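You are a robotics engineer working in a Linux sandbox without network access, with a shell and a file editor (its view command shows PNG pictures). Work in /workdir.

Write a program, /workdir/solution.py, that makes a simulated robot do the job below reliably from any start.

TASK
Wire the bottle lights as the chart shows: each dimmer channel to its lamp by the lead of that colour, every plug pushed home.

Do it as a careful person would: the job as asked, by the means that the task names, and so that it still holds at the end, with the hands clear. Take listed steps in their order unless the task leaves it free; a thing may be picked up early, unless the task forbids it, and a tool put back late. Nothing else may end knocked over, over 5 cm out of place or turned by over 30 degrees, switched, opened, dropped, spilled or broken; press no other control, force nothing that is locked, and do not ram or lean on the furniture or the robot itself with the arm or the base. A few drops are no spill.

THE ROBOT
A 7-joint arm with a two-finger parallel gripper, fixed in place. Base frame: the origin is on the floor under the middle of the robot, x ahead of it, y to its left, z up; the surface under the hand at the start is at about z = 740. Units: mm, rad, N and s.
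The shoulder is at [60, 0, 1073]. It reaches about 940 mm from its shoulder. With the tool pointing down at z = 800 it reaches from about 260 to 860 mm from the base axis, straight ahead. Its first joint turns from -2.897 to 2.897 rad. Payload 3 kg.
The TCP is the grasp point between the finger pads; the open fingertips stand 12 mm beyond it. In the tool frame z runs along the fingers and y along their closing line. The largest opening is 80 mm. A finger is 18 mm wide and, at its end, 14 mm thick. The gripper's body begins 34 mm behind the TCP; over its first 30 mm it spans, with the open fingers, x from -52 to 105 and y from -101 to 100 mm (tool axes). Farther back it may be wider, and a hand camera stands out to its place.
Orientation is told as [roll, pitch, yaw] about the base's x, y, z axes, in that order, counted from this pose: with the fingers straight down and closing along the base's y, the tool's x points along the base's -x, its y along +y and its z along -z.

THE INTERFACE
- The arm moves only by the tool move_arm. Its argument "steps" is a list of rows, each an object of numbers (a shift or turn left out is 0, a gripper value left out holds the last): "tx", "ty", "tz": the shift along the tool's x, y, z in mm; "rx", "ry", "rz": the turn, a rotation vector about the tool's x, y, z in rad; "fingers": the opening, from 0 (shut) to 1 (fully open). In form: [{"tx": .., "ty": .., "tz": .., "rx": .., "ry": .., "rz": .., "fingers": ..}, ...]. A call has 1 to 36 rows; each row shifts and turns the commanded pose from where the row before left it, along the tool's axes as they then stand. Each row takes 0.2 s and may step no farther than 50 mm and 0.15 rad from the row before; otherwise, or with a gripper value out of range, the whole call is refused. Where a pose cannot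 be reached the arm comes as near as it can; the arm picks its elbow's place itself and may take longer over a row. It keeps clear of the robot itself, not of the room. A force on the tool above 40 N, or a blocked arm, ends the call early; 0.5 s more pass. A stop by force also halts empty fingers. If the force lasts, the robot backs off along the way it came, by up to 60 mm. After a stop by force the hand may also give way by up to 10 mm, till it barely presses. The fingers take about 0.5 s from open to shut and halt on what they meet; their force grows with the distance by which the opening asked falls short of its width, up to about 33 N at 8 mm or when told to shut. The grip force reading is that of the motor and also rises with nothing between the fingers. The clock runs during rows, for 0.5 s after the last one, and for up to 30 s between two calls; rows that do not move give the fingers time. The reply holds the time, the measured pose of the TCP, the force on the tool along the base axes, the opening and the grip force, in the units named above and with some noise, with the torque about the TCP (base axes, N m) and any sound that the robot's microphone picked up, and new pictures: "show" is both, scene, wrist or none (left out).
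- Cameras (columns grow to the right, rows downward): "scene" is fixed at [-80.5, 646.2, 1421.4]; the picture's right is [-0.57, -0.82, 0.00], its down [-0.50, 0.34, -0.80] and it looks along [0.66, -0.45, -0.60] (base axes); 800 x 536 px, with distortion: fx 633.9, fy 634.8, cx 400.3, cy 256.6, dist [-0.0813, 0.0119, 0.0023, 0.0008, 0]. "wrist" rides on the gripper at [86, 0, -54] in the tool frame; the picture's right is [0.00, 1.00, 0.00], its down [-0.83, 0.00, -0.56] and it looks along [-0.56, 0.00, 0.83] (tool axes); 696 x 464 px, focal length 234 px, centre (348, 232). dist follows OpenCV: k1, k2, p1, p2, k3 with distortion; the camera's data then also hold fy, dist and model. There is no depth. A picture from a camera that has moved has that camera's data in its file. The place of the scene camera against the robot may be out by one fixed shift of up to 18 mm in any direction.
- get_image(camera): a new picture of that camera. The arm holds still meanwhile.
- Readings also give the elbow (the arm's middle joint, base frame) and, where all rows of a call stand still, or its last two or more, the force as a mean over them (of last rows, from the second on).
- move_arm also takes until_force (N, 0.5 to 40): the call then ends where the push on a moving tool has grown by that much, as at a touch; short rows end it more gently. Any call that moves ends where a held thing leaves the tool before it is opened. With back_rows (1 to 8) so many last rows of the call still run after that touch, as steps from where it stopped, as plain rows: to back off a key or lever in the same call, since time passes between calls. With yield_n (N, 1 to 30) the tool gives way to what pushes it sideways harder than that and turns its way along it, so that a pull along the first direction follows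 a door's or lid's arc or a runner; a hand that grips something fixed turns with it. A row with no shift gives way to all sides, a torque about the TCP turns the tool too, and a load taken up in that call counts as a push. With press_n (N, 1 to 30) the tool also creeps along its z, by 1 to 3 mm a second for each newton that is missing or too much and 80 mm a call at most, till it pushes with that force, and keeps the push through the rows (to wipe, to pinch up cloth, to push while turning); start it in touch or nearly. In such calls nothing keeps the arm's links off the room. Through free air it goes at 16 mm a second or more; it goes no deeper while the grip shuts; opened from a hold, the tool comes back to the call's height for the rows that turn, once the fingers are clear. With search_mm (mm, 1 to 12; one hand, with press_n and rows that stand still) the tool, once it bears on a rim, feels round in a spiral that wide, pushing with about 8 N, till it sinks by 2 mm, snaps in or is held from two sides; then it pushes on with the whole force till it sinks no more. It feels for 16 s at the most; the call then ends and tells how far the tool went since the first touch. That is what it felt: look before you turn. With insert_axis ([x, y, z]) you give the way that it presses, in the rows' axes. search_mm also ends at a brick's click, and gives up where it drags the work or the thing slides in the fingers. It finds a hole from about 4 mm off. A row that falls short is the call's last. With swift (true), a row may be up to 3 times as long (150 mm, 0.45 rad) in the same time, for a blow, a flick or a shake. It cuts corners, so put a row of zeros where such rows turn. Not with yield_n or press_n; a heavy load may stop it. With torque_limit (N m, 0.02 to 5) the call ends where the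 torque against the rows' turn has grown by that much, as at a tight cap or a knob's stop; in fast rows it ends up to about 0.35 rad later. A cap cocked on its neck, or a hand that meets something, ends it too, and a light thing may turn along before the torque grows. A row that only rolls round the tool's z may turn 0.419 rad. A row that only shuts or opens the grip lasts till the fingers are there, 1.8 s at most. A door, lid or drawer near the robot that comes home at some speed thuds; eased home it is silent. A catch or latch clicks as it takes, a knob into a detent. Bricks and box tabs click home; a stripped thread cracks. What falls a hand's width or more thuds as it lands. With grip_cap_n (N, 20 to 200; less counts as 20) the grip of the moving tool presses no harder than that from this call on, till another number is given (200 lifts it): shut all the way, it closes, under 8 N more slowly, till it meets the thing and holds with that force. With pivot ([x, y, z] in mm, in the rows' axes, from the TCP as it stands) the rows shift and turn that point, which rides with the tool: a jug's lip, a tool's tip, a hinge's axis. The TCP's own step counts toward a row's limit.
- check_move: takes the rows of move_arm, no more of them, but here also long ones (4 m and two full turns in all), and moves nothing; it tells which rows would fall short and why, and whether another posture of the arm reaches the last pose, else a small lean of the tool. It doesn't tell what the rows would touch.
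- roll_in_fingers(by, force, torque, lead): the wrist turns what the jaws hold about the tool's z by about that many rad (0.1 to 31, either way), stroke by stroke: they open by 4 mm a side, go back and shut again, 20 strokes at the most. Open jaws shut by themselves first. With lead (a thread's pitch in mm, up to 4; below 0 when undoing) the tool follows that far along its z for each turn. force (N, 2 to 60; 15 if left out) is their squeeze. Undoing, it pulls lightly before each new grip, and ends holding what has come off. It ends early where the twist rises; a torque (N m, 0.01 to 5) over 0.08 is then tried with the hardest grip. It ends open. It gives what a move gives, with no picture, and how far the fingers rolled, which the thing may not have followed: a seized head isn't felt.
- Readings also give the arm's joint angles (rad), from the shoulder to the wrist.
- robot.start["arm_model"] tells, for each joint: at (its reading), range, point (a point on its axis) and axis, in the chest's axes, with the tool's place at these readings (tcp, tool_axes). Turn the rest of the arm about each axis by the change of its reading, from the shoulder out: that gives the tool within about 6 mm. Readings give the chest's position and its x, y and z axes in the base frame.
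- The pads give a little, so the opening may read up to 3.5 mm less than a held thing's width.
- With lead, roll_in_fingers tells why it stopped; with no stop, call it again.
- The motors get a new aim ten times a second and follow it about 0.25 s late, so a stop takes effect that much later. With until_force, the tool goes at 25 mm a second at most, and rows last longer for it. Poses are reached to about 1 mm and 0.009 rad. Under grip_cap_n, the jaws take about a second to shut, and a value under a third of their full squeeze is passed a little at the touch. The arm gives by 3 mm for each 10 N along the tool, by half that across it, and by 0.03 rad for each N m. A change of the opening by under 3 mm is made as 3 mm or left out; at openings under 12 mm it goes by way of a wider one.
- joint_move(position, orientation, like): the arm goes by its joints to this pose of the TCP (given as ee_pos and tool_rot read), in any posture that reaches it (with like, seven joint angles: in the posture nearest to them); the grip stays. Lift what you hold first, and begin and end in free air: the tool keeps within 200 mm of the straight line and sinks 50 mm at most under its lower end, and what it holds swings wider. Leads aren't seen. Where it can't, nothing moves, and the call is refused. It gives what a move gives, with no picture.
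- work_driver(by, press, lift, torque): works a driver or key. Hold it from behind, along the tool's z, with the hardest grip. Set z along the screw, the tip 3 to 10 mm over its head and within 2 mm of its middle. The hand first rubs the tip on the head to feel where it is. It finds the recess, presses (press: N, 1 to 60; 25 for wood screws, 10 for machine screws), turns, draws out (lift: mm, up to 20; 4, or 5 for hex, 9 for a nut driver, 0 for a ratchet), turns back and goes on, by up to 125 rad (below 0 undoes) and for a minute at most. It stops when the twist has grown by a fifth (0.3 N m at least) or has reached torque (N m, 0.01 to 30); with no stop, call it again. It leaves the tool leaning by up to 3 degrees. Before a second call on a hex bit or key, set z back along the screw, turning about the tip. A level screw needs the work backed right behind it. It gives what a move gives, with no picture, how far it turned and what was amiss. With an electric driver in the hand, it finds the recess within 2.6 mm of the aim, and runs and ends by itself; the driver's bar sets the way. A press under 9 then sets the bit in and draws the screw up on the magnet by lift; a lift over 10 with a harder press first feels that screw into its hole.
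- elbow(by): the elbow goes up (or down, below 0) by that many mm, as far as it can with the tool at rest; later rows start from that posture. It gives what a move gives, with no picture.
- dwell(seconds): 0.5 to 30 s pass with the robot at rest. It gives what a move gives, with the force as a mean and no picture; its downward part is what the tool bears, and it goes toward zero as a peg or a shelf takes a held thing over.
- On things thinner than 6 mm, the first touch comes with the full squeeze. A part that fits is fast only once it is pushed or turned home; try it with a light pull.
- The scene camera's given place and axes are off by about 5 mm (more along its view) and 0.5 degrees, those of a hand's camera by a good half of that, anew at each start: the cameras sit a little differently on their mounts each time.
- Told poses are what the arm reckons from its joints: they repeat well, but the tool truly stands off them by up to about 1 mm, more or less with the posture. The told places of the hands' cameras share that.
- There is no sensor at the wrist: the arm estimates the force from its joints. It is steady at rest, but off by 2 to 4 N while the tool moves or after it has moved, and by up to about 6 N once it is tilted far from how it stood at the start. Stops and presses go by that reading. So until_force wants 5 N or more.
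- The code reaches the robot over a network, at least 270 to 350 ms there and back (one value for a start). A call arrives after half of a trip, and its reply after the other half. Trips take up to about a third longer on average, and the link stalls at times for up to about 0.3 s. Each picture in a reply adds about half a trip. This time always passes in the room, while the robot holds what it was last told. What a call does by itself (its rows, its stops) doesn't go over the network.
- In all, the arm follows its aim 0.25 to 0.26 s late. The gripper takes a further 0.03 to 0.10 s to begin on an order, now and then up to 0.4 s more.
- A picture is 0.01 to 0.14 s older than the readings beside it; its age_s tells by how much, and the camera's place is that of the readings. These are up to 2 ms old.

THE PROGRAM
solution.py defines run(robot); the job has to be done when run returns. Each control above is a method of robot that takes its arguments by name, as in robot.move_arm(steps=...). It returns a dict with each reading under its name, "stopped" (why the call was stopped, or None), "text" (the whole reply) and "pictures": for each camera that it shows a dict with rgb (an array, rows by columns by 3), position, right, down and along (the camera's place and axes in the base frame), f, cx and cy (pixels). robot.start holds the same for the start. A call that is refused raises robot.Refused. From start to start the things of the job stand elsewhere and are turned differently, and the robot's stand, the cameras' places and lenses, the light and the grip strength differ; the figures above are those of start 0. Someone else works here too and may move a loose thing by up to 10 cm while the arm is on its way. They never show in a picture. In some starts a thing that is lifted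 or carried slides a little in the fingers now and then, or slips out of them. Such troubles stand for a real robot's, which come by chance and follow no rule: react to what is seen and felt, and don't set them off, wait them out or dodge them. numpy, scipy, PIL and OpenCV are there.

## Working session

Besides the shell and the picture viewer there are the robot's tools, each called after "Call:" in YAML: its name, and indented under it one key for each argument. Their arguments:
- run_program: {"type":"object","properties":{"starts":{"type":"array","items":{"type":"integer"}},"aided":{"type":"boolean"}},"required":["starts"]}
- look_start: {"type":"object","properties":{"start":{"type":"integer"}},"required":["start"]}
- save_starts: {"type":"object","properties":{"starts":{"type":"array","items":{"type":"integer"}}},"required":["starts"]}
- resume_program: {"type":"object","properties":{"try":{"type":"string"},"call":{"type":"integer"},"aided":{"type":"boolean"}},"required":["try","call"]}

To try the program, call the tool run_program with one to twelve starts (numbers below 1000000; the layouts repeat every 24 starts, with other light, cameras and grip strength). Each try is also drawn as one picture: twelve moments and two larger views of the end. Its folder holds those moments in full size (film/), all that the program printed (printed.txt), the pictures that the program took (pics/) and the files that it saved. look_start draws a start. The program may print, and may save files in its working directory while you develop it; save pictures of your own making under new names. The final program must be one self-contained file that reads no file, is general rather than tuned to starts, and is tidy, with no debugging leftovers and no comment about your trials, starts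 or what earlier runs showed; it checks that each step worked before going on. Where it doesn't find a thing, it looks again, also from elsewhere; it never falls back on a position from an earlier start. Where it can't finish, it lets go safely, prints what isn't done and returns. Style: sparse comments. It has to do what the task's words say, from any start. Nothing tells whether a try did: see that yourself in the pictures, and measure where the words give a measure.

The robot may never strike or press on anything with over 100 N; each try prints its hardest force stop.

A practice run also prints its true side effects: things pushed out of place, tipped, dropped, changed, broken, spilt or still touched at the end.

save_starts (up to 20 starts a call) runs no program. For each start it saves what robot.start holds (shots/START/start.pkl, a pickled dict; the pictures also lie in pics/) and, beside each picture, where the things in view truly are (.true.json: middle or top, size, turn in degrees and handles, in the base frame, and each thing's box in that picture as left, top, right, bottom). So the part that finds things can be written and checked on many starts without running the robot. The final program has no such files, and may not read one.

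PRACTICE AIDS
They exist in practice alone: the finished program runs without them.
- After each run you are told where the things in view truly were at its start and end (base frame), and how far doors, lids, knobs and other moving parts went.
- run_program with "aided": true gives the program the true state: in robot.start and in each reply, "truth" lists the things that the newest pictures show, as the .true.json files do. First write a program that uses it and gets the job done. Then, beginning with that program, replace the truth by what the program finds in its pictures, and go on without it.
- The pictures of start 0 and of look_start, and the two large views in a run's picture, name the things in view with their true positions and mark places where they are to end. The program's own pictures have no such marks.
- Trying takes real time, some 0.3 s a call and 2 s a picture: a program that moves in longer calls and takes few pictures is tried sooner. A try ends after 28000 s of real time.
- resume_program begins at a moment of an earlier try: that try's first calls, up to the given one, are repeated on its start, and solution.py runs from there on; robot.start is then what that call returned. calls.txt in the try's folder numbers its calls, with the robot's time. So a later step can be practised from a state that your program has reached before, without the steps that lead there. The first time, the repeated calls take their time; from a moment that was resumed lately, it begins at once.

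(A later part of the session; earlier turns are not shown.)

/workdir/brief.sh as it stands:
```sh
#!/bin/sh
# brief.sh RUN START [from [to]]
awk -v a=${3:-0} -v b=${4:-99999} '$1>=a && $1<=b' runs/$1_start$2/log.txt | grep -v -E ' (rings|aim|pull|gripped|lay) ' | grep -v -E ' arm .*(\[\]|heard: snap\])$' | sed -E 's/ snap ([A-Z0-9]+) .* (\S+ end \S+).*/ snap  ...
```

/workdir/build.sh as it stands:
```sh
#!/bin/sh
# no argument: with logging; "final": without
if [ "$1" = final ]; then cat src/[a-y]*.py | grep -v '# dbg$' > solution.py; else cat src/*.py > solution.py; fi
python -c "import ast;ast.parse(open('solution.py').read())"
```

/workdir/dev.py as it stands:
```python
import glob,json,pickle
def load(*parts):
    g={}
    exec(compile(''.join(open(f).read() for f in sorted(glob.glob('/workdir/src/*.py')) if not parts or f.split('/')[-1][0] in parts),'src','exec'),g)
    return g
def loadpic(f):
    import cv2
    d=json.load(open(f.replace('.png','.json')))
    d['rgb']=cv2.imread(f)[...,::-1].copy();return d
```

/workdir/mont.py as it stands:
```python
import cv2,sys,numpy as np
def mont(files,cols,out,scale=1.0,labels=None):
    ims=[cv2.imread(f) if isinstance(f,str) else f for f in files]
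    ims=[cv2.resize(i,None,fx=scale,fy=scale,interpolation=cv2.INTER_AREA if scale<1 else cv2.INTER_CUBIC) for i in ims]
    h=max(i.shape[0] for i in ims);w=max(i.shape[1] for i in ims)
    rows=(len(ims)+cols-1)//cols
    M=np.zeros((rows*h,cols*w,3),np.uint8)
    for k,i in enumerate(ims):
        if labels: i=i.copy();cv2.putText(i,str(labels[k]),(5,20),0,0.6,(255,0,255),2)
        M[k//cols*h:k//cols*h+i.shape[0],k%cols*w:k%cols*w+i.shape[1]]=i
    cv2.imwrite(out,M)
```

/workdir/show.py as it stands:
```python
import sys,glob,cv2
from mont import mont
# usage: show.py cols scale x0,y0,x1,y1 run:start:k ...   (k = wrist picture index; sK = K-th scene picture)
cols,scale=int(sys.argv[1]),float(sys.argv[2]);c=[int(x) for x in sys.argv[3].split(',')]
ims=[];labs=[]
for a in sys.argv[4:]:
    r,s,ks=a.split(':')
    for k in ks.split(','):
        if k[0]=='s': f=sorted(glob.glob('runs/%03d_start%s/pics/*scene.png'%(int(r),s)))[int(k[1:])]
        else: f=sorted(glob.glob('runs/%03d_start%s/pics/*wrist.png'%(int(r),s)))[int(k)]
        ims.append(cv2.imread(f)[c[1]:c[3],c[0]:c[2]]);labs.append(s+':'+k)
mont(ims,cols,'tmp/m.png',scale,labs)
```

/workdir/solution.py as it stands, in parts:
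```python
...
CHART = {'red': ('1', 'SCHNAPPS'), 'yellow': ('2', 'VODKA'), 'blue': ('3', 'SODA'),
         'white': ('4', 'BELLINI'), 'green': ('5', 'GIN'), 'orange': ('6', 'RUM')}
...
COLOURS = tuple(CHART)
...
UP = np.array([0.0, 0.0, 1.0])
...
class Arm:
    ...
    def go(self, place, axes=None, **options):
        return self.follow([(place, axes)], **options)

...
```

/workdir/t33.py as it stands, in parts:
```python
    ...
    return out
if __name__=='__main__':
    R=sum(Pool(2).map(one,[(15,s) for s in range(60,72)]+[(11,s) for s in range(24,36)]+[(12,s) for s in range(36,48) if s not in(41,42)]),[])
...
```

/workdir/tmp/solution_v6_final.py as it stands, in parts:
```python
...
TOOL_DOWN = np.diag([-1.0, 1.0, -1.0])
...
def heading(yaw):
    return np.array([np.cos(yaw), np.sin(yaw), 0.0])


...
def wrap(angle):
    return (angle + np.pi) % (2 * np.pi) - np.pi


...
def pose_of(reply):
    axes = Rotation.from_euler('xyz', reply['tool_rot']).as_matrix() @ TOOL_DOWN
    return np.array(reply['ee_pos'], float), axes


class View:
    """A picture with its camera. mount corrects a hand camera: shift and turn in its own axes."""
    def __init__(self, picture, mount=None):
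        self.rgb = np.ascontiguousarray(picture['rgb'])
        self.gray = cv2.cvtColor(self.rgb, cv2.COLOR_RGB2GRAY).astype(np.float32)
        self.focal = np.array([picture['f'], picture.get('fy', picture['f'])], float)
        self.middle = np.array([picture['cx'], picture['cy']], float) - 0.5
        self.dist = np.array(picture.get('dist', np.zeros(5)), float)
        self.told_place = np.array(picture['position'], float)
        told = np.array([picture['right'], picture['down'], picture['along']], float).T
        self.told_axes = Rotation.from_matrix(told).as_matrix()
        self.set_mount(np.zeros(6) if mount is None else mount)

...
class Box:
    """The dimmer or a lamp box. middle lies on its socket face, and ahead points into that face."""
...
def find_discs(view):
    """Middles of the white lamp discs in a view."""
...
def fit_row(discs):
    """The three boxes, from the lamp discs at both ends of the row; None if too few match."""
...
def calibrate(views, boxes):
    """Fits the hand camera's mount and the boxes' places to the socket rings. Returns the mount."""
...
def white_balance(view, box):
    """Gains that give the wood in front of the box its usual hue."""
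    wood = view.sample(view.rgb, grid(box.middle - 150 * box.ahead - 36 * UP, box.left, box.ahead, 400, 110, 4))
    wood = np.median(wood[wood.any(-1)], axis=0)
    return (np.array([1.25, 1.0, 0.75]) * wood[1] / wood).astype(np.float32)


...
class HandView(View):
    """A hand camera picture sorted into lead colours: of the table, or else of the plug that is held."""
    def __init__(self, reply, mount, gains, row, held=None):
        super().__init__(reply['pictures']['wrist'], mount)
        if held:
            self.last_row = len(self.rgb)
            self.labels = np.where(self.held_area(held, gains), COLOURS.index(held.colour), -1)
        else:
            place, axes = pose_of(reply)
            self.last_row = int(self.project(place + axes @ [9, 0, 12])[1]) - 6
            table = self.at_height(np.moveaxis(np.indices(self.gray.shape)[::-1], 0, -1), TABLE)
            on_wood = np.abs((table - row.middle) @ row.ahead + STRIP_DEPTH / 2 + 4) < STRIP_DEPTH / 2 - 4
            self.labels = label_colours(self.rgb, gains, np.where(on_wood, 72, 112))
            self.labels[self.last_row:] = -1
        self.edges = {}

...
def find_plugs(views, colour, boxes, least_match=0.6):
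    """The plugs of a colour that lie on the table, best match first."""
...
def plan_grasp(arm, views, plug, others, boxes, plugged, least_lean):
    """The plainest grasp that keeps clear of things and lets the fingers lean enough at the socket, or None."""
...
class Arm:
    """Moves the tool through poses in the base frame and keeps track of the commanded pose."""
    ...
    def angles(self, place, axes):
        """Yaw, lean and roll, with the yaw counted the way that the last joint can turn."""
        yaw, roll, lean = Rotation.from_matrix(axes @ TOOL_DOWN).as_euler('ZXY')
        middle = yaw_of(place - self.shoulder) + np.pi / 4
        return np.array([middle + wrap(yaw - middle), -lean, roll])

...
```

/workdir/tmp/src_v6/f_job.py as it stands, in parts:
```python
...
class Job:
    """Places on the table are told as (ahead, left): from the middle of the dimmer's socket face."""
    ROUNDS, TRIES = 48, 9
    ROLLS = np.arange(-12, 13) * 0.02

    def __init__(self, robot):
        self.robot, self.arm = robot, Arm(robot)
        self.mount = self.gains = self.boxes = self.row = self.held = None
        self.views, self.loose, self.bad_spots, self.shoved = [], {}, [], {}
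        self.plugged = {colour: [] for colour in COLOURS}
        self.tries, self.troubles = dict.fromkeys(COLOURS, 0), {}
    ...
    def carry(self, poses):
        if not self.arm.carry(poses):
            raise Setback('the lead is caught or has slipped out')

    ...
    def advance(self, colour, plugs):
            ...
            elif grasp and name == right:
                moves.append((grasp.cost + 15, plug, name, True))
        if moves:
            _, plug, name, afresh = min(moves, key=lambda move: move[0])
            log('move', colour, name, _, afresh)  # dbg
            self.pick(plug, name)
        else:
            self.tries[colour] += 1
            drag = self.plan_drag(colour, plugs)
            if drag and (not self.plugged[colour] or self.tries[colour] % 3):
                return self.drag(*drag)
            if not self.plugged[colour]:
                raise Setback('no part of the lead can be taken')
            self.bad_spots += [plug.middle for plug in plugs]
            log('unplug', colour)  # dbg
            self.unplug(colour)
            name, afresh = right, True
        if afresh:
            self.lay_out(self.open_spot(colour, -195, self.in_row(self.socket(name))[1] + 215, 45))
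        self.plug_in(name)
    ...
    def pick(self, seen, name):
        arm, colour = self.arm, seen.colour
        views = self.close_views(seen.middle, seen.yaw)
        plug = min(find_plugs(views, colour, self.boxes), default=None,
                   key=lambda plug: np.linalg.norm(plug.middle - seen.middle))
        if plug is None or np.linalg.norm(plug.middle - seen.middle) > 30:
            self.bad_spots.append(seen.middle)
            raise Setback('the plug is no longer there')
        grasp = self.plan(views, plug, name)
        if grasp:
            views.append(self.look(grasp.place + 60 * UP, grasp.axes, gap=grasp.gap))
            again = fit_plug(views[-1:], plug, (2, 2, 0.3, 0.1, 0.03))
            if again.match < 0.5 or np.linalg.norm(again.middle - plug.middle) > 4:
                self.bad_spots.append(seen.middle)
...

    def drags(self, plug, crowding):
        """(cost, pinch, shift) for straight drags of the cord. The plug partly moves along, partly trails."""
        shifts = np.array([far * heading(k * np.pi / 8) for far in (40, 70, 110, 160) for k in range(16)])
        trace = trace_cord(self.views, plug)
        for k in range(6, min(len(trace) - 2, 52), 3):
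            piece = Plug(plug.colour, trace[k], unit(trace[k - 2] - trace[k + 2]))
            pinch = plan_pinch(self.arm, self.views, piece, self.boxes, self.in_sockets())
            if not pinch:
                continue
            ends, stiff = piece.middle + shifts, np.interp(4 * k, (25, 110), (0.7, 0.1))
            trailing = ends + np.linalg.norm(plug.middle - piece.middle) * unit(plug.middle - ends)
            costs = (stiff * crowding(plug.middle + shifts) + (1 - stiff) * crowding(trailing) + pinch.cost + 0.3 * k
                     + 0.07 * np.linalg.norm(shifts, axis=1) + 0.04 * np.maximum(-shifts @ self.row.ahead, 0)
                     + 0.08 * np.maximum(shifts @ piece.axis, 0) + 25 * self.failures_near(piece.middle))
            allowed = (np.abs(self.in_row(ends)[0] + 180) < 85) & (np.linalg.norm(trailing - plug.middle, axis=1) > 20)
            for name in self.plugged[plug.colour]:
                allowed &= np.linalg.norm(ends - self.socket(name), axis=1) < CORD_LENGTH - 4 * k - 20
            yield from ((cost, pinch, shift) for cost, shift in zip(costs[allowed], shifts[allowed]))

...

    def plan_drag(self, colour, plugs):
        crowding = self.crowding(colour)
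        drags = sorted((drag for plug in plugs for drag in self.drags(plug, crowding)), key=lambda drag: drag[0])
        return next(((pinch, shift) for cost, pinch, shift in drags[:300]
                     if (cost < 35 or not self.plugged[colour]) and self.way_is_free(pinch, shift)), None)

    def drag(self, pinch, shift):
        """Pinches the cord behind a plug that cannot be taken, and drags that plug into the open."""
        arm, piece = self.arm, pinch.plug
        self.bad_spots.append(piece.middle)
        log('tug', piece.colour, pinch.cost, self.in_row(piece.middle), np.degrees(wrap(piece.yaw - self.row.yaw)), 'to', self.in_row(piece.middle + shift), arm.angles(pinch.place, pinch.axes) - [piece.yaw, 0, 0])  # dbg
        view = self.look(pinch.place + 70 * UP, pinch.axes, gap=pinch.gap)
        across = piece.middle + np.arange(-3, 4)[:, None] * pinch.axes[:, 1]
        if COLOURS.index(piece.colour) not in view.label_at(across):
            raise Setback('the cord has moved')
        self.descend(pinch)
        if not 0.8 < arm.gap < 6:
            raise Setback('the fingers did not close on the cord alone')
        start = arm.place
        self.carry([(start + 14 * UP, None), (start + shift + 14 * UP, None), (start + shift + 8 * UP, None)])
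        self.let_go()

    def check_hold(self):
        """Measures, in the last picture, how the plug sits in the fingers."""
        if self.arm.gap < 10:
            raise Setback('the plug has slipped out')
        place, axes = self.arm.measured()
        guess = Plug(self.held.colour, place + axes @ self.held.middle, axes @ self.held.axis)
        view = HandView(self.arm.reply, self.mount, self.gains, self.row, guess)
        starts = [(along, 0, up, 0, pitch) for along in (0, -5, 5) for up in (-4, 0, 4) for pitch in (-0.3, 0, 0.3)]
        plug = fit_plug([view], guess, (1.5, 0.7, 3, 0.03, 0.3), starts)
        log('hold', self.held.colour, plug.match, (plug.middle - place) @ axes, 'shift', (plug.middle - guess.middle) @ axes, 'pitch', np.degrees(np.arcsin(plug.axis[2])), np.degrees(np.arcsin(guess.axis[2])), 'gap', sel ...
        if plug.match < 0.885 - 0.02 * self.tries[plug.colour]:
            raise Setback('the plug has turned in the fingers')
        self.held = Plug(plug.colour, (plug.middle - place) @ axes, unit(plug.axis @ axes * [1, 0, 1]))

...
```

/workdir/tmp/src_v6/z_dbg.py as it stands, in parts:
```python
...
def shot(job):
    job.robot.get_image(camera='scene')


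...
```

View /workdir/tmp/m.png

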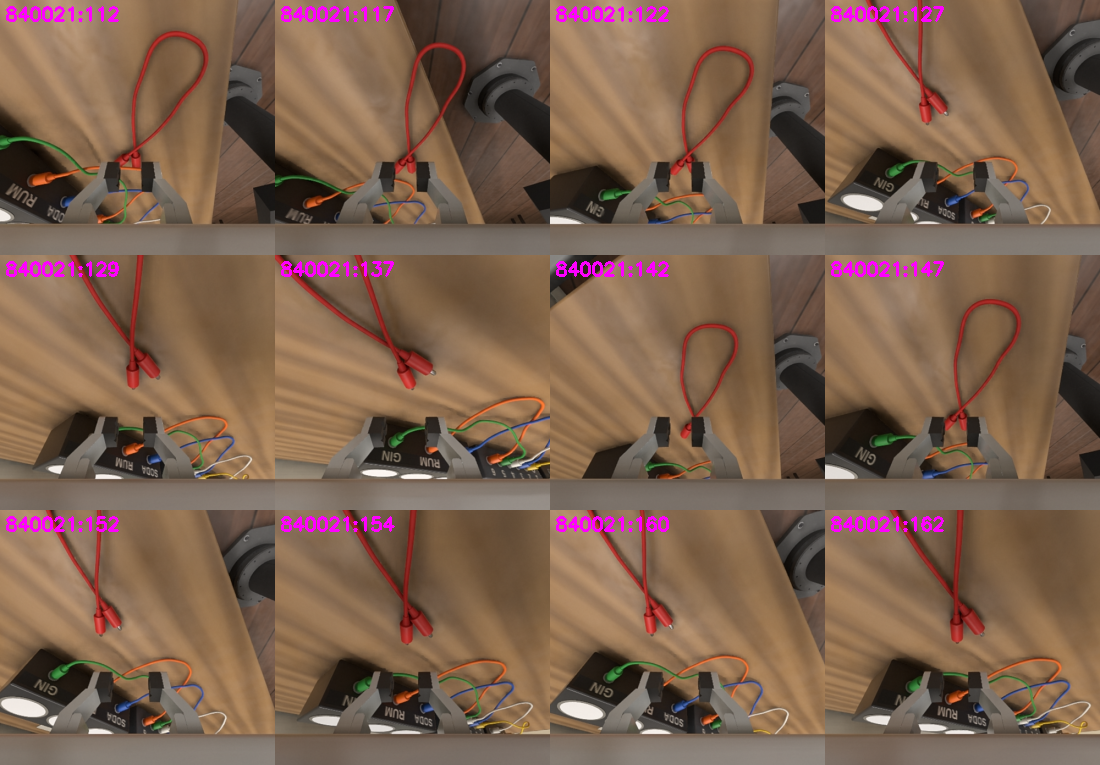

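```bash
cd /workdir && cat > t40.py <<'E'
import glob,pickle,numpy as np,sys
from dev import load,loadpic
g=load(); g['log']=lambda *a:None
globals().update(g)
fs=sorted(glob.glob('runs/019_start840021/pics/*wrist.png'))
P=lambda k:loadpic(fs[k])
ov=View(P(1)); boxes=fit_row(find_discs(ov)); row=Box(1,boxes[1].middle,boxes[1].yaw)
gains=white_balance(ov,row); mount=calibrate([View(P(k)) for k in range(2,8)],boxes)
row=Box(1,boxes[1].middle,boxes[1].yaw)
def HV(k):
    p=P(k); cam=np.array([p['right'],p['down'],p['along']]).T
    loc=np.array([[0,1,0],[-0.83,0,-0.56],[-0.56,0,0.83]]).T
    ax=Rotation.from_matrix(cam@loc.T).as_matrix(); pl=np.array(p['position'])-ax@[86,0,-54]
    return HandView({'pictures':{'wrist':p},'ee_pos':pl,'tool_rot':Rotation.from_matrix(ax@TOOL_DOWN).as_euler('xyz')},mount,gains,row)
if __name__=='__main__':
    print('CAL =',repr((mount.round(6).tolist(),gains.round(4).tolist(),[(b.middle.round(2).tolist(),round(b.yaw,5)) for b in boxes])),file=open('tmp/cal840021.py','w'))
    for ks in (range(108,112),range(113,117),range(118,122),range(123,127),(127,128),(127,128,129),range(130,135),(135,136),range(138,142),range(148,152),(152,153),(160,161)):
        ps=find_plugs([HV(k) for k in ks],'red',boxes,0.4)
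        print(list(ks)[0],[(int((p.middle-row.middle)@row.ahead),int((p.middle-row.middle)@row.left),round(p.middle[2],1),int(np.degrees(wrap(p.yaw-row.yaw))),int(np.degrees(p.axis[2])),round(p.match,2)) for p in ps])
E
python t40.py | sed 's/np.float64//g'; ls runs/019_start840021/pics | grep wrist.png | sed -n '109p;112p;124p'
```

```text
108 [(-123, -231, (749.3), 34, -3, (0.83)), (-147, -225, (751.4), 73, -8, (0.63))]
113 [(-185, -253, (749.8), 36, -5, (0.69)), (-204, -246, (751.1), 68, -8, (0.63))]
118 [(-132, -332, (750.7), 50, 4, (0.81)), (-156, -330, (750.8), 88, 3, (0.65))]
123 [(-125, -370, (750.7), 52, 2, (0.74)), (-147, -370, (750.9), 86, -7, (0.55))]
127 [(-123, -370, (749.4), 47, -5, (0.93)), (-146, -369, (748.8), 84, 0, (0.86))]
127 [(-123, -370, (749.2), 48, -5, (0.94)), (-146, -369, (748.1), 84, -1, (0.87))]
130 [(-125, -370, (750.2), 48, 2, (0.74)), (-148, -369, (752.4), 81, -9, (0.67))]
135 [(-123, -370, (749.0), 45, -3, (0.93)), (-147, -367, (749.0), 84, 2, (0.87))]
138 [(-125, -370, (750.5), 51, 4, (0.86)), (-149, -370, (749.1), 87, 2, (0.66))]
148 [(-115, -344, (750.6), 51, 3, (0.69)), (-132, -350, (747.8), 66, -8, (0.48))]
152 [(-134, -341, (748.9), 78, 1, (0.86)), (-113, -344, (749.2), 46, -2, (0.85))]
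160 [(-135, -340, (748.4), 78, 3, (0.88)), (-113, -344, (748.0), 43, -3, (0.88))]
416_wrist.png
419_wrist.png
467_wrist.png
```

```bash
cd /workdir && python - <<'E'
import json,glob
fs=sorted(glob.glob('runs/019_start840021/pics/*wrist.json'))
print(list(json.load(open(fs[108])).keys()))
for k in (107,108,111,112,117,122,126,142,147,166):
    d=json.load(open(fs[k])); print(k,d.get('time_s'),fs[k][-15:])
E
sed -n '335,356p' runs/019_start840021/calls.txt | awk '{printf "%s:%d ",$1,$2}'
```

```text
['position', 'right', 'down', 'along', 'f', 'cx', 'cy', 'age_s']
107 None /400_wrist.json
108 None /416_wrist.json
111 None /419_wrist.json
112 None /421_wrist.json
117 None /437_wrist.json
122 None /454_wrist.json
126 None /470_wrist.json
142 None /500_wrist.json
147 None /517_wrist.json
166 None /561_wrist.json
335:736 336:738 337:743 338:745 339:748 340:749 341:752 342:753 343:755 344:758 345:760 346:766 347:768 348:770 349:771 350:773 351:775 352:776 353:778 354:779 355:780 356:781 
```

```bash
cd /workdir && python - <<'E'
def sub(f,a,b):
    s=open(f).read(); assert s.count(a)==1,(f,a,s.count(a)); open(f,'w').write(s.replace(a,b))
f='src/f_job.py'
sub(f,'''        plug = min(find_plugs(views, colour, self.boxes), default=None,
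                   key=lambda plug: np.linalg.norm(plug.middle - seen.middle))
''','''        found = find_plugs(views, colour, self.boxes)
        self.loose[colour] = self.loose[colour] + found
        plug = min(found, default=None, key=lambda plug: np.linalg.norm(plug.middle - seen.middle))
''')
sub(f,'''            drag = self.plan_drag(colour, plugs)
            if drag and (not self.plugged[colour] or self.tries[colour] % 3):
                return self.drag(*drag)
''','''            hooked = len(plugs) == 2 and np.linalg.norm(plugs[0].middle - plugs[1].middle) < 36
            if hooked:
                plugs = [sorted(plugs, key=lambda plug: wrap(plug.yaw - self.row.yaw))[self.tries[colour] % 2]]
            drag = self.plan_drag(colour, plugs)
            if drag and (not self.plugged[colour] or self.tries[colour] % 3):
                return self.drag(*drag, 100 if hooked else 14)
''')
sub(f,"def drag(self, pinch, shift):","def drag(self, pinch, shift, lift):")
sub(f,"self.carry([(start + 14 * UP, None), (start + shift + 14 * UP, None), (start + shift + 8 * UP, None)])","self.carry([(start + lift * UP, None), (start + shift + lift * UP, None)])\n        shot(self); arm.go(arm.place, look=True)  # dbg\n        self.carry([(start + shift + 8 * UP, None)])")
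E
cat > harness.sh <<'E'
#!/bin/sh
# harness.sh TRIES : debug build that goes on with the red lead of start 840021
sh build.sh; cat tmp/cal840021.py >> solution.py
cat >> solution.py <<F

def _boxes(self):
    self.mount, self.gains = np.array(CAL[0]), np.array(CAL[1], np.float32)
    self.boxes = [Box(i, m, y) for i, (m, y) in enumerate(CAL[2])]
    self.row = Box(1, *CAL[2][1])
    self.arm.shoulder = np.array(SHOULDER)
    self.plugged = {c: [] if c == 'red' else list(CHART[c]) for c in COLOURS}
    self.tries['red'] = $1
Job.find_boxes = _boxes
SHOULDER = $(python -c "
import pickle,numpy as np
s=pickle.load(open('shots/21/start.pkl','rb'))
print(np.add(s['chest position'],np.dot(s['arm_model']['point'][1],s['chest axes'])).tolist())")
F
E
sed -i 's/np.float64//g' tmp/cal840021.py; sh harness.sh 0; tail -3 solution.py; grep -n "arm_model" src/*.py
```

```text
    self.tries['red'] = 0
Job.find_boxes = _boxes
SHOULDER = [59.9, 0.1, 1072.9]
src/e_arm.py:11:                               np.dot(robot.start['arm_model']['point'][1], robot.start['chest axes']))
```

```bash
cd /workdir && cat >> harness.sh <<'E'
cat >> solution.py <<F
_run = run
def run(robot):
    robot.start.setdefault('arm_model', {'point': [[0, 0, 0]] * 2})
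    _run(robot)
F
E
sh harness.sh 0
```

```text
(no output)
```

Call:
resume_program:
  try: "019_start840021"
  call: 373

```text
start 840021: the program ran to its end; ended at 1040 s after 101 calls; force stops 0; side effects: none; picture: runs/020_start840021/film.png
truly, at the start (base frame, mm): red lead middle [530.0, 338.0, 745.0]; red plug middle [465.0, 423.0, 747.0], turned 19.0 degrees; red plug middle [522.0, 452.0, 747.0], turned 16.0 degrees; yellow lead middle [105.0, 417.0, 745.0]; yellow plug middle [83.0, 512.0, 748.0], turned -153.0 degrees; yellow plug middle [135.0, 518.0, 747.0], turned 153.0 degrees; blue lead middle [255.0, 461.0, 743.0]; blue plug middle [235.0, 571.0, 747.0], turned -5.0 degrees; blue plug middle [299.0, 562.0, 747.0], turned -8.0 degrees; white lead middle [547.0, 301.0, 745.0]; white plug middle [578.0, 408.0, 748.0], turned -31.0 degrees; white plug middle [630.0, 375.0, 747.0], turned -36.0 degrees; green lead middle [22.0, 475.0, 743.0]; green plug middle [4.0, 585.0, 747.0], turned -8.0 degrees; green plug middle [70.0, 576.0, 747.0], turned -8.0 degrees; orange lead middle [394.0, 393.0, 743.0]
truly, at the end (base frame, mm): red lead middle [155.0, 538.0, 762.0]; red plug middle [262.0, 612.0, 777.0], turned 165.0 degrees; red plug middle [98.0, 654.0, 776.0], turned 165.0 degrees; yellow lead middle [144.0, 570.0, 769.0]; yellow plug middle [296.0, 603.0, 776.0], turned 164.0 degrees; blue lead middle [405.0, 476.0, 755.0]; blue plug middle [331.0, 591.0, 775.0], turned -14.0 degrees; blue plug middle [529.0, 539.0, 776.0], turned -16.0 degrees; white lead middle [242.0, 520.0, 757.0]; white plug middle [170.0, 635.0, 776.0], turned -14.0 degrees; white plug middle [366.0, 583.0, 776.0], turned -16.0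 degrees; green lead middle [518.0, 475.0, 767.0]; green plug middle [671.0, 501.0, 776.0], turned -16.0 degrees; green plug middle [401.0, 574.0, 776.0], turned 166.0 degrees; orange lead middle [493.0, 448.0, 755.0]; orange plug middle [436.0, 564.0, 775.0], turned -14.0 degrees
All twelve plugs are home.
{'red': 1, 'yellow': 0, 'blue': 0, 'white': 0, 'green': 0, 'orange': 0}
```

```bash
cd /workdir && W=150 ./brief.sh 020 840021 | grep -v -E ' (box|unwind|elbow|hold) ' | head -8; sh harness.sh 1
```

```text
826 #4 survey red:[[-123 -232 749 35 0.79]] 4
826 #4 tug red 6.50 [-221.43 -303.14] 43.89 to [-256.35 -363.80] [0.00 0.05 0.00]
866 #10 survey red:[[-166 -284 750 40 0.67] [-174 -262 750 67 0.67]] 4
866 #10 move red 1 34.60 True
876 #13 grasp red [-172.79 -259.47] 749.36 pitch 5.04 match 0.96 0.97 cost 15.44 gap 32.20 [0.30 0.33 0.00]
954 #16 snap 1 12.6:16 end 12.7:16
972 #20 survey red:[[-195 295 748 89 0.92]] 4
972 #20 move red SCHNAPPS 0.00 False
```

Call:
resume_program:
  try: "019_start840021"
  call: 504

```text
start 840021: the program ran to its end; ended at 1359 s after 96 calls; force stops 0; side effects: none; picture: runs/021_start840021/film.png
truly, at the start (base frame, mm): red lead middle [530.0, 338.0, 745.0]; red plug middle [465.0, 423.0, 747.0], turned 19.0 degrees; red plug middle [522.0, 452.0, 747.0], turned 16.0 degrees; yellow lead middle [105.0, 417.0, 745.0]; yellow plug middle [83.0, 512.0, 748.0], turned -153.0 degrees; yellow plug middle [135.0, 518.0, 747.0], turned 153.0 degrees; blue lead middle [255.0, 461.0, 743.0]; blue plug middle [235.0, 571.0, 747.0], turned -5.0 degrees; blue plug middle [299.0, 562.0, 747.0], turned -8.0 degrees; white lead middle [547.0, 301.0, 745.0]; white plug middle [578.0, 408.0, 748.0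], turned -31.0 degrees; white plug middle [630.0, 375.0, 747.0], turned -36.0 degrees; green lead middle [22.0, 475.0, 743.0]; green plug middle [4.0, 585.0, 747.0], turned -8.0 degrees; green plug middle [70.0, 576.0, 747.0], turned -8.0 degrees; orange lead middle [394.0, 393.0, 743.0]
truly, at the end (base frame, mm): red lead middle [148.0, 551.0, 770.0]; red plug middle [98.0, 654.0, 776.0], turned -15.0 degrees; red plug middle [262.0, 611.0, 776.0], turned 165.0 degrees; yellow lead middle [144.0, 569.0, 771.0]; yellow plug middle [27.0, 672.0, 776.0], turned 169.0 degrees; yellow plug middle [297.0, 601.0, 776.0], turned 164.0 degrees; blue lead middle [406.0, 476.0, 755.0]; blue plug middle [332.0, 591.0, 775.0], turned -14.0 degrees; blue plug middle [529.0, 539.0, 776.0], turned -16.0 degrees; white lead middle [243.0, 520.0, 757.0]; white plug middle [170.0, 635.0, 776.0], turned -14.0 degrees; white plug middle [366.0, 583.0, 776.0], turned -15.0 degrees; green lead middle [519.0, 475.0, 767.0]; green plug middle [671.0, 501.0, 776.0], turned -16.0 degrees; green plug middle [402.0, 573.0, 776.0], turned 166.0 degrees; orange lead middle [494.0, 448.0, 754.0]
All twelve plugs are home.
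{'red': 2, 'yellow': 0, 'blue': 0, 'white': 0, 'green': 0, 'orange': 0}
```

```bash
cd /workdir && W=150 ./brief.sh 021 840021 | grep -v -E ' (box|unwind|elbow|hold) ' | head -9; awk '{print $1,$12}' runs/021_start840021/joints.txt | sed -n '6,20p' | tr '\n' ' '; python show.py 4 0.5 100,0,600,464 21:840021:4,5,11,13
```

```text
1148 #4 survey red:[[-115 -345 751 48 0.72] [-136 -342 751 77 0.60]] 4
1148 #4 tug red 18.50 [-229.96 -451.00] 64.30 to [-249.91 -485.66] [-0.00 0.05 0.00]
1194 #10 survey red:[[-155 -361 750 55 0.89] [-179 -364 750 86 0.66]] 4
1194 #10 move red 1 51.59 True
1204 #13 grasp red [-153.26 -361.06] 748.32 pitch -2.60 match 0.95 0.94 cost 16.20 gap 32.20 [-0.30 0.20 -0.00]
1278 #16 snap 1 6.5:9 end 7.2:10
1293 #20 survey red:[[-203 298 749 96 0.94]] 4
1293 #20 move red SCHNAPPS 0.00 False
1303 #23 grasp red [-203.03 298.61] 748.57 pitch -1.10 match 0.98 0.99 cost 0.00 gap 28 [0.00 0.23 0.00]
1153 821.90] 1154 797.40] 1157 757.10] 1159 752.30] 1160 752.40] 1165 851.70] 1168 851.60] 1170 852.00] 1174 759.80] 1176 759.80] 1180 840.20] 1182 839.80] 1183 934.60] 1187 935.30] 1189 935.90] 
```

View /workdir/tmp/m.png

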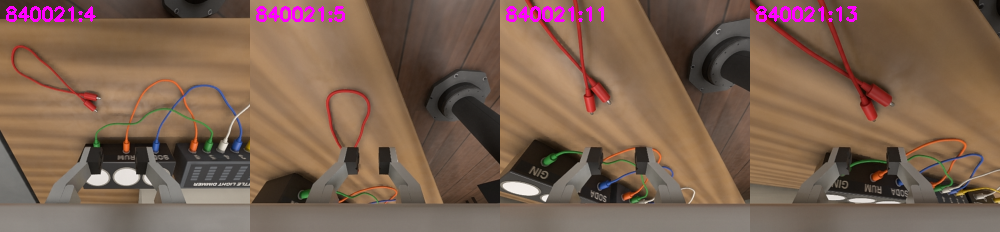

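```bash
cd /workdir && python - <<'E'
def sub(f,a,b):
    s=open(f).read(); assert s.count(a)==1,(f,a,s.count(a)); open(f,'w').write(s.replace(a,b))
f='src/f_job.py'
sub(f,'''            hooked = len(plugs) == 2 and np.linalg.norm(plugs[0].middle - plugs[1].middle) < 36
            if hooked:
                plugs = [sorted(plugs, key=lambda plug: wrap(plug.yaw - self.row.yaw))[self.tries[colour] % 2]]
            drag = self.plan_drag(colour, plugs)
            if drag and (not self.plugged[colour] or self.tries[colour] % 3):
                return self.drag(*drag, 100 if hooked else 14)
''','''            if len(plugs) == 2 and np.linalg.norm(plugs[0].middle - plugs[1].middle) < 36:
                plugs = sorted(plugs, key=lambda plug: wrap(plug.yaw - self.row.yaw))
                unhook = self.plan_drag(colour, [plugs[self.tries[colour] % 2]], 64)
                if unhook:
                    return self.drag(*unhook, lift=100)
            drag = self.plan_drag(colour, plugs, 208)
            if drag and (not self.plugged[colour] or self.tries[colour] % 3):
                return self.drag(*drag, lift=14)
''')
sub(f,"def drags(self, plug, crowding):","def drags(self, plug, crowding, within):")
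sub(f,"min(len(trace) - 2, 52)","min(len(trace) - 2, within // 4)")
sub(f,'''    def plan_drag(self, colour, plugs):
        crowding = self.crowding(colour)
        drags = sorted((drag for plug in plugs for drag in self.drags(plug, crowding)), key=lambda drag: drag[0])
''','''    def plan_drag(self, colour, plugs, within):
        """The best drag with a pinch within so many mm of one of the plugs, or None."""
        crowding = self.crowding(colour)
        drags = sorted((d for plug in plugs for d in self.drags(plug, crowding, within)), key=lambda drag: drag[0])
''')
E
sh harness.sh 0; cat >> solution.py <<'E'
Job.plan = lambda *a: None
Job.ROUNDS = 4
_survey = Job.survey
def survey(self, elsewhere):
    _survey(self, True)
    ps = self.loose['red']
    if len(ps) == 2 and np.linalg.norm(ps[0].middle - ps[1].middle) > 36:
        self.tries['red'] = 99
Job.survey = survey
E
cp solution.py tmp/h0.py; sed "s/self.tries\['red'\] = 0/self.tries['red'] = 1/" solution.py > tmp/h1.py
```

```text
(no output)
```

Call:
resume_program:
  try: "019_start840021"
  call: 504

```text
start 840021: the program ran to its end; ended at 1319 s after 76 calls; force stops 0; side effects: none; picture: runs/022_start840021/film.png
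truly, at the start (base frame, mm): red lead middle [530.0, 338.0, 745.0]; red plug middle [465.0, 423.0, 747.0], turned 19.0 degrees; red plug middle [522.0, 452.0, 747.0], turned 16.0 degrees; yellow lead middle [105.0, 417.0, 745.0]; yellow plug middle [83.0, 512.0, 748.0], turned -153.0 degrees; yellow plug middle [135.0, 518.0, 747.0], turned 153.0 degrees; blue lead middle [255.0, 461.0, 743.0]; blue plug middle [235.0, 571.0, 747.0], turned -5.0 degrees; blue plug middle [299.0, 562.0, 747.0], turned -8.0 degrees; white lead middle [547.0, 301.0, 745.0]; white plug middle [578.0, 408.0, 748.0], turned -31.0 degrees; white plug middle [630.0, 375.0, 747.0], turned -36.0 degrees; green lead middle [22.0, 475.0, 743.0]; green plug middle [4.0, 585.0, 747.0], turned -8.0 degrees; green plug middle [70.0, 576.0, 747.0], turned -8.0 degrees; orange lead middle [394.0, 393.0, 743.0]
truly, at the end (base frame, mm): red lead middle [713.0, 280.0, 747.0]; red plug middle [629.0, 347.0, 748.0], turned -115.0 degrees; red plug middle [652.0, 356.0, 748.0], turned -151.0 degrees; yellow lead middle [144.0, 570.0, 771.0]; yellow plug middle [26.0, 673.0, 776.0], turned 167.0 degrees; yellow plug middle [297.0, 601.0, 776.0], turned 165.0 degrees; blue lead middle [406.0, 476.0, 755.0]; blue plug middle [332.0, 591.0, 775.0], turned -14.0 degrees; blue plug middle [529.0, 539.0, 776.0], turned -16.0 degrees; white lead middle [242.0, 520.0, 757.0]; white plug middle [170.0, 635.0, 776.0], turned -14.0 degrees; white plug middle [366.0, 583.0, 776.0], turned -15.0 degrees; green lead middle [519.0, 475.0, 767.0]; green plug middle [671.0, 501.0, 776.0], turned -16.0 degrees; green plug middle [402.0, 573.0, 776.0], turned 166.0 degrees; orange lead middle [494.0, 448.0, 754.0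]
Not done: the red lead is not plugged into 1 (not got to); the red lead is not plugged into SCHNAPPS (not got to)
{'red': 4, 'yellow': 0, 'blue': 0, 'white': 0, 'green': 0, 'orange': 0}
```

```bash
cd /workdir && W=150 ./brief.sh 022 840021 | grep -v -E ' (box|unwind|elbow|hold) ' | head -12; awk '$12+0>845 && $12+0<860{print $1,$12}' runs/022_start840021/joints.txt | tr '\n' ' '
```

```text
1150 #5 survey red:[[-115 -346 750 45 0.63]] 5
1150 #5 tug red 1.50 [-204.69 -426.93] 47.98 to [-224.64 -461.59] [-0.00 0.05 0.00]
1190 #12 survey red:[[-138 -375 750 48 0.61] [-148 -355 750 71 0.59]] 5
1190 #12 tug red 4.50 [-171.31 -411.46] 38.18 to [-210.97 -406.29] [0.00 0.05 0.00]
1239 #19 survey red:[[-171 -379 748 33 0.75] [-185 -363 750 68 0.62]] 5
1239 #19 tug red 1.50 [-216.72 -442.54] 67.16 to [-181.80 -381.87] [0.00 0.05 0.00]
1290 #26 survey red:[[-153 -302 750 74 0.76] [-141 -329 749 30 0.74]] 5
1290 #26 tug red 1.50 [-222.96 -381.50] 40.43 to [-228.13 -421.16] [0.00 0.05 0.00]
1209 853.40] 1211 853.70] 1213 853.50] 1258 853.90] 1261 854.50] 1263 854.40] 
```

```bash
cd /workdir && cp tmp/src_v6/f_job.py src/f_job.py && python - <<'E'
def sub(f,a,b):
    s=open(f).read(); assert s.count(a)==1,(f,a,s.count(a)); open(f,'w').write(s.replace(a,b))
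f='src/f_job.py'
sub(f,'''        plug = min(find_plugs(views, colour, self.boxes), default=None,
                   key=lambda plug: np.linalg.norm(plug.middle - seen.middle))
''','''        found = find_plugs(views, colour, self.boxes)
        self.loose[colour] = found
        plug = min(found, default=None, key=lambda plug: np.linalg.norm(plug.middle - seen.middle))
''')
E
cat > t41.py <<'E'
from t40 import *
import types
arm=Arm(types.SimpleNamespace(start=pickle.load(open('shots/21/start.pkl','rb'))))
def clear(other,gr):
    sp=np.array([other.middle+a*other.axis for a in np.arange(-13,14)])
    loc=np.abs((sp-gr.place-9*gr.axes[:,2])@gr.axes[:,:2])
    return np.linalg.norm(np.maximum(loc-[9,gr.gap/2+14],0),axis=1).min()
for ks in ((127,128,129),(135,136,137),(152,153,154),(160,161,162)):
    vs=[HV(k) for k in ks]; ps=find_plugs(vs,'red',boxes)
    for p,o in (ps,ps[::-1]):
        gr=plan_grasp(arm,vs,p,ps,boxes,[],0.0)
        d=o.middle-p.middle
        print(ks[0],'yaw %d'%np.degrees(wrap(p.yaw-row.yaw)),'other at %.0f %.0f'%(d@p.axis,d@heading(p.yaw+np.pi/2)), gr and 'cost %.0f gap %.0f twist %.2f clear %.1f'%(gr.cost,gr.gap,wrap(arm.angles(gr.place,gr.axes)[0]-p.yaw),clear(o,gr)))
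E
python t41.py
```

```text
127 yaw 48 other at -14 18 cost 23 gap 31 twist -0.45 clear 3.8
127 yaw 84 other at 1 -23 None
135 yaw 45 other at -15 18 cost 23 gap 31 twist -0.45 clear 4.6
135 yaw 83 other at 0 -23 None
152 yaw 78 other at 1 -21 None
152 yaw 46 other at -12 17 None
160 yaw 43 other at -13 18 cost 28 gap 31 twist -0.45 clear 2.2
160 yaw 78 other at 0 -22 None
```

```bash
cd /workdir && python - <<'E'
def sub(f,a,b):
    s=open(f).read(); assert s.count(a)==1,(f,a,s.count(a)); open(f,'w').write(s.replace(a,b))
f='src/f_job.py'
sub(f,"ROUNDS, TRIES = 48, 9","ROUNDS, TRIES = 56, 15")
sub(f,"0.885 - 0.02 * self.tries[plug.colour]","0.885 - 0.02 * min(self.tries[plug.colour], 8)")
sub(f,'''        found = find_plugs(views, colour, self.boxes)
        self.loose[colour] = found
        plug = min(found, default=None, key=lambda plug: np.linalg.norm(plug.middle - seen.middle))
''','''        self.loose[colour] = find_plugs(views, colour, self.boxes)
        plug = min(self.loose[colour], default=None, key=lambda plug: np.linalg.norm(plug.middle - seen.middle))
''')
E
sh harness.sh 0
```

```text
(no output)
```

Call:
resume_program:
  try: "019_start840021"
  call: 504

```text
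start 840021: the program ran to its end; ended at 1356 s after 95 calls; force stops 0; side effects: none; picture: runs/023_start840021/film.png
truly, at the start (base frame, mm): red lead middle [530.0, 338.0, 745.0]; red plug middle [465.0, 423.0, 747.0], turned 19.0 degrees; red plug middle [522.0, 452.0, 747.0], turned 16.0 degrees; yellow lead middle [105.0, 417.0, 745.0]; yellow plug middle [83.0, 512.0, 748.0], turned -153.0 degrees; yellow plug middle [135.0, 518.0, 747.0], turned 153.0 degrees; blue lead middle [255.0, 461.0, 743.0]; blue plug middle [235.0, 571.0, 747.0], turned -5.0 degrees; blue plug middle [299.0, 562.0, 747.0], turned -8.0 degrees; white lead middle [547.0, 301.0, 745.0]; white plug middle [578.0, 408.0, 748.0], turned -31.0 degrees; white plug middle [630.0, 375.0, 747.0], turned -36.0 degrees; green lead middle [22.0, 475.0, 743.0]; green plug middle [4.0, 585.0, 747.0], turned -8.0 degrees; green plug middle [70.0, 576.0, 747.0], turned -8.0 degrees; orange lead middle [394.0, 393.0, 743.0]
truly, at the end (base frame, mm): red lead middle [158.0, 553.0, 770.0]; red plug middle [98.0, 655.0, 776.0], turned -14.0 degrees; red plug middle [262.0, 611.0, 776.0], turned 165.0 degrees; yellow lead middle [144.0, 571.0, 771.0]; yellow plug middle [27.0, 672.0, 776.0], turned 170.0 degrees; yellow plug middle [297.0, 601.0, 776.0], turned 164.0 degrees; blue lead middle [405.0, 476.0, 755.0]; blue plug middle [332.0, 591.0, 775.0], turned -14.0 degrees; blue plug middle [529.0, 539.0, 776.0], turned -16.0 degrees; white lead middle [237.0, 522.0, 756.0]; white plug middle [170.0, 635.0, 775.0], turned -14.0 degrees; white plug middle [366.0, 583.0, 776.0], turned -16.0 degrees; green lead middle [519.0, 475.0, 767.0]; green plug middle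 [671.0, 501.0, 776.0], turned -16.0 degrees; green plug middle [402.0, 573.0, 776.0], turned 166.0 degrees; orange lead middle [494.0, 448.0, 754.0]
All twelve plugs are home.
{'red': 1, 'yellow': 0, 'blue': 0, 'white': 0, 'green': 0, 'orange': 0}
```

Call:
resume_program:
  try: "019_start840021"
  call: 420

```text
start 840021: the program ran to its end; ended at 1255 s after 139 calls; force stops 0; side effects: none; picture: runs/024_start840021/film.png
truly, at the start (base frame, mm): red lead middle [530.0, 338.0, 745.0]; red plug middle [465.0, 423.0, 747.0], turned 19.0 degrees; red plug middle [522.0, 452.0, 747.0], turned 16.0 degrees; yellow lead middle [105.0, 417.0, 745.0]; yellow plug middle [83.0, 512.0, 748.0], turned -153.0 degrees; yellow plug middle [135.0, 518.0, 747.0], turned 153.0 degrees; blue lead middle [255.0, 461.0, 743.0]; blue plug middle [235.0, 571.0, 747.0], turned -5.0 degrees; blue plug middle [299.0, 562.0, 747.0], turned -8.0 degrees; white lead middle [547.0, 301.0, 745.0]; white plug middle [578.0, 408.0, 748.0], turned -31.0 degrees; white plug middle [630.0, 375.0, 747.0], turned -36.0 degrees; green lead middle [22.0, 475.0, 743.0]; green plug middle [4.0, 585.0, 747.0], turned -8.0 degrees; green plug middle [70.0, 576.0, 747.0], turned -8.0 degrees; orange lead middle [394.0, 393.0, 743.0]
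truly, at the end (base frame, mm): red lead middle [147.0, 549.0, 769.0]; red plug middle [262.0, 611.0, 776.0], turned 165.0 degrees; yellow lead middle [144.0, 570.0, 770.0]; yellow plug middle [297.0, 601.0, 776.0], turned 164.0 degrees; blue lead middle [406.0, 476.0, 755.0]; blue plug middle [332.0, 591.0, 775.0], turned -14.0 degrees; blue plug middle [529.0, 539.0, 776.0], turned -16.0 degrees; white lead middle [242.0, 520.0, 757.0]; white plug middle [170.0, 635.0, 776.0], turned -14.0 degrees; white plug middle [366.0, 583.0, 776.0], turned -15.0 degrees; green lead middle [519.0, 475.0, 767.0]; green plug middle [671.0, 501.0, 776.0], turned -16.0 degrees; green plug middle [402.0, 573.0, 776.0], turned 166.0 degrees; orange lead middle [494.0, 448.0, 754.0]; orange plug middle [436.0, 564.0, 775.0], turned -14.0 degrees; orange plug middle [600.0, 520.0, 776.0], turned -16.0 degrees
All twelve plugs are home.
{'red': 4, 'yellow': 0, 'blue': 0, 'white': 0, 'green': 0, 'orange': 0}
```

```bash
cd /workdir && for r in 023 024; do W=130 ./brief.sh $r 840021 | grep -v -E ' (box|unwind|elbow|hold|move|arm) ' | head -16; echo; done
```

```text
1147 #4 survey red:[[-115 -346 750 45 0.70] [-137 -342 751 78 0.63]] 4
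1147 #4 tug red 1.50 [-155.22 -425.42] 74.29 to [-193.84 -435.83] [0.00 0.05 0.00]
1186 #9 survey red:[[-143 -364 750 40 0.71]] 4
1196 #12 grasp red [-141.86 -364.06] 748.59 pitch -4.09 match 0.86 0.84 cost 40.00 gap 30.90 [-0.45 0.26 0.08]
1269 #15 snap 1 5.4:9 end 6.0:11
1290 #19 survey red:[[-200 288 748 96 0.91]] 4
1301 #22 grasp red [-200.11 289.42] 748.59 pitch -0.40 match 0.98 0.99 cost 0.00 gap 28 [-0.00 0.24 0.00]
1341 #25 snap SCHNAPPS 7.6:10 end 8.5:11
1356 #29 survey  4

942 #4 survey red:[[-125 -371 751 55 0.78] [-147 -371 750 85 0.65]] 4
942 #4 tug red 21.25 [-179.66 -498.87] 57.50 to [-144.74 -438.20] [-0.35 0.05 0.00]
981 #9 survey red:[[-65 -325 749 21 0.73] [-100 -318 750 86 0.73]] 4
981 #9 tug red 1.50 [-117.10 -401.48] 64.20 to [-172.58 -444.16] [0.00 0.05 0.00]
1021 #14 survey red:[[-112 -370 751 40 0.69]] 4
1021 #14 tug red 11.50 [-170.35 -445.11] 63.86 to [-231.01 -410.19] [-0.00 0.05 0.00]
1060 #19 survey red:[[-161 -349 750 27 0.74] [-183 -341 754 54 0.62]] 4
1068 #21 SETBACK red no room for the hand
1087 #26 survey red:[[-161 -349 750 25 0.71] [-183 -342 751 56 0.57]] 5
1097 #29 grasp red [-159.94 -348.86] 748.86 pitch -3.99 match 0.92 0.94 cost 25.00 gap 30.90 [-0.45 0.18 0.00]
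1169 #32 snap 1 5.6:10 end 5.9:12
1189 #36 survey red:[[-201 303 749 94 0.93]] 4
1198 #39 grasp red [-201.07 303.96] 748.31 pitch -0.70 match 0.98 0.99 cost 0.00 gap 28 [0.00 0.24 0.00]
1238 #42 snap SCHNAPPS 6.5:7 end 7.0:7
1255 #46 survey  4
```

```bash
cd /workdir && cp -r src tmp/src_v7 && sh build.sh final && cp solution.py tmp/solution_v7_final.py && diff tmp/solution_v6_final.py solution.py; awk 'length>120' solution.py
```

```text
739c739
<     ROUNDS, TRIES = 48, 9
---
>     ROUNDS, TRIES = 56, 15
965,966c965,966
<         plug = min(find_plugs(views, colour, self.boxes), default=None,
<                    key=lambda plug: np.linalg.norm(plug.middle - seen.middle))
---
>         self.loose[colour] = find_plugs(views, colour, self.boxes)
>         plug = min(self.loose[colour], default=None, key=lambda plug: np.linalg.norm(plug.middle - seen.middle))
1067c1067
<         if plug.match < 0.885 - 0.02 * self.tries[plug.colour]:
---
>         if plug.match < 0.885 - 0.02 * min(self.tries[plug.colour], 8):
```

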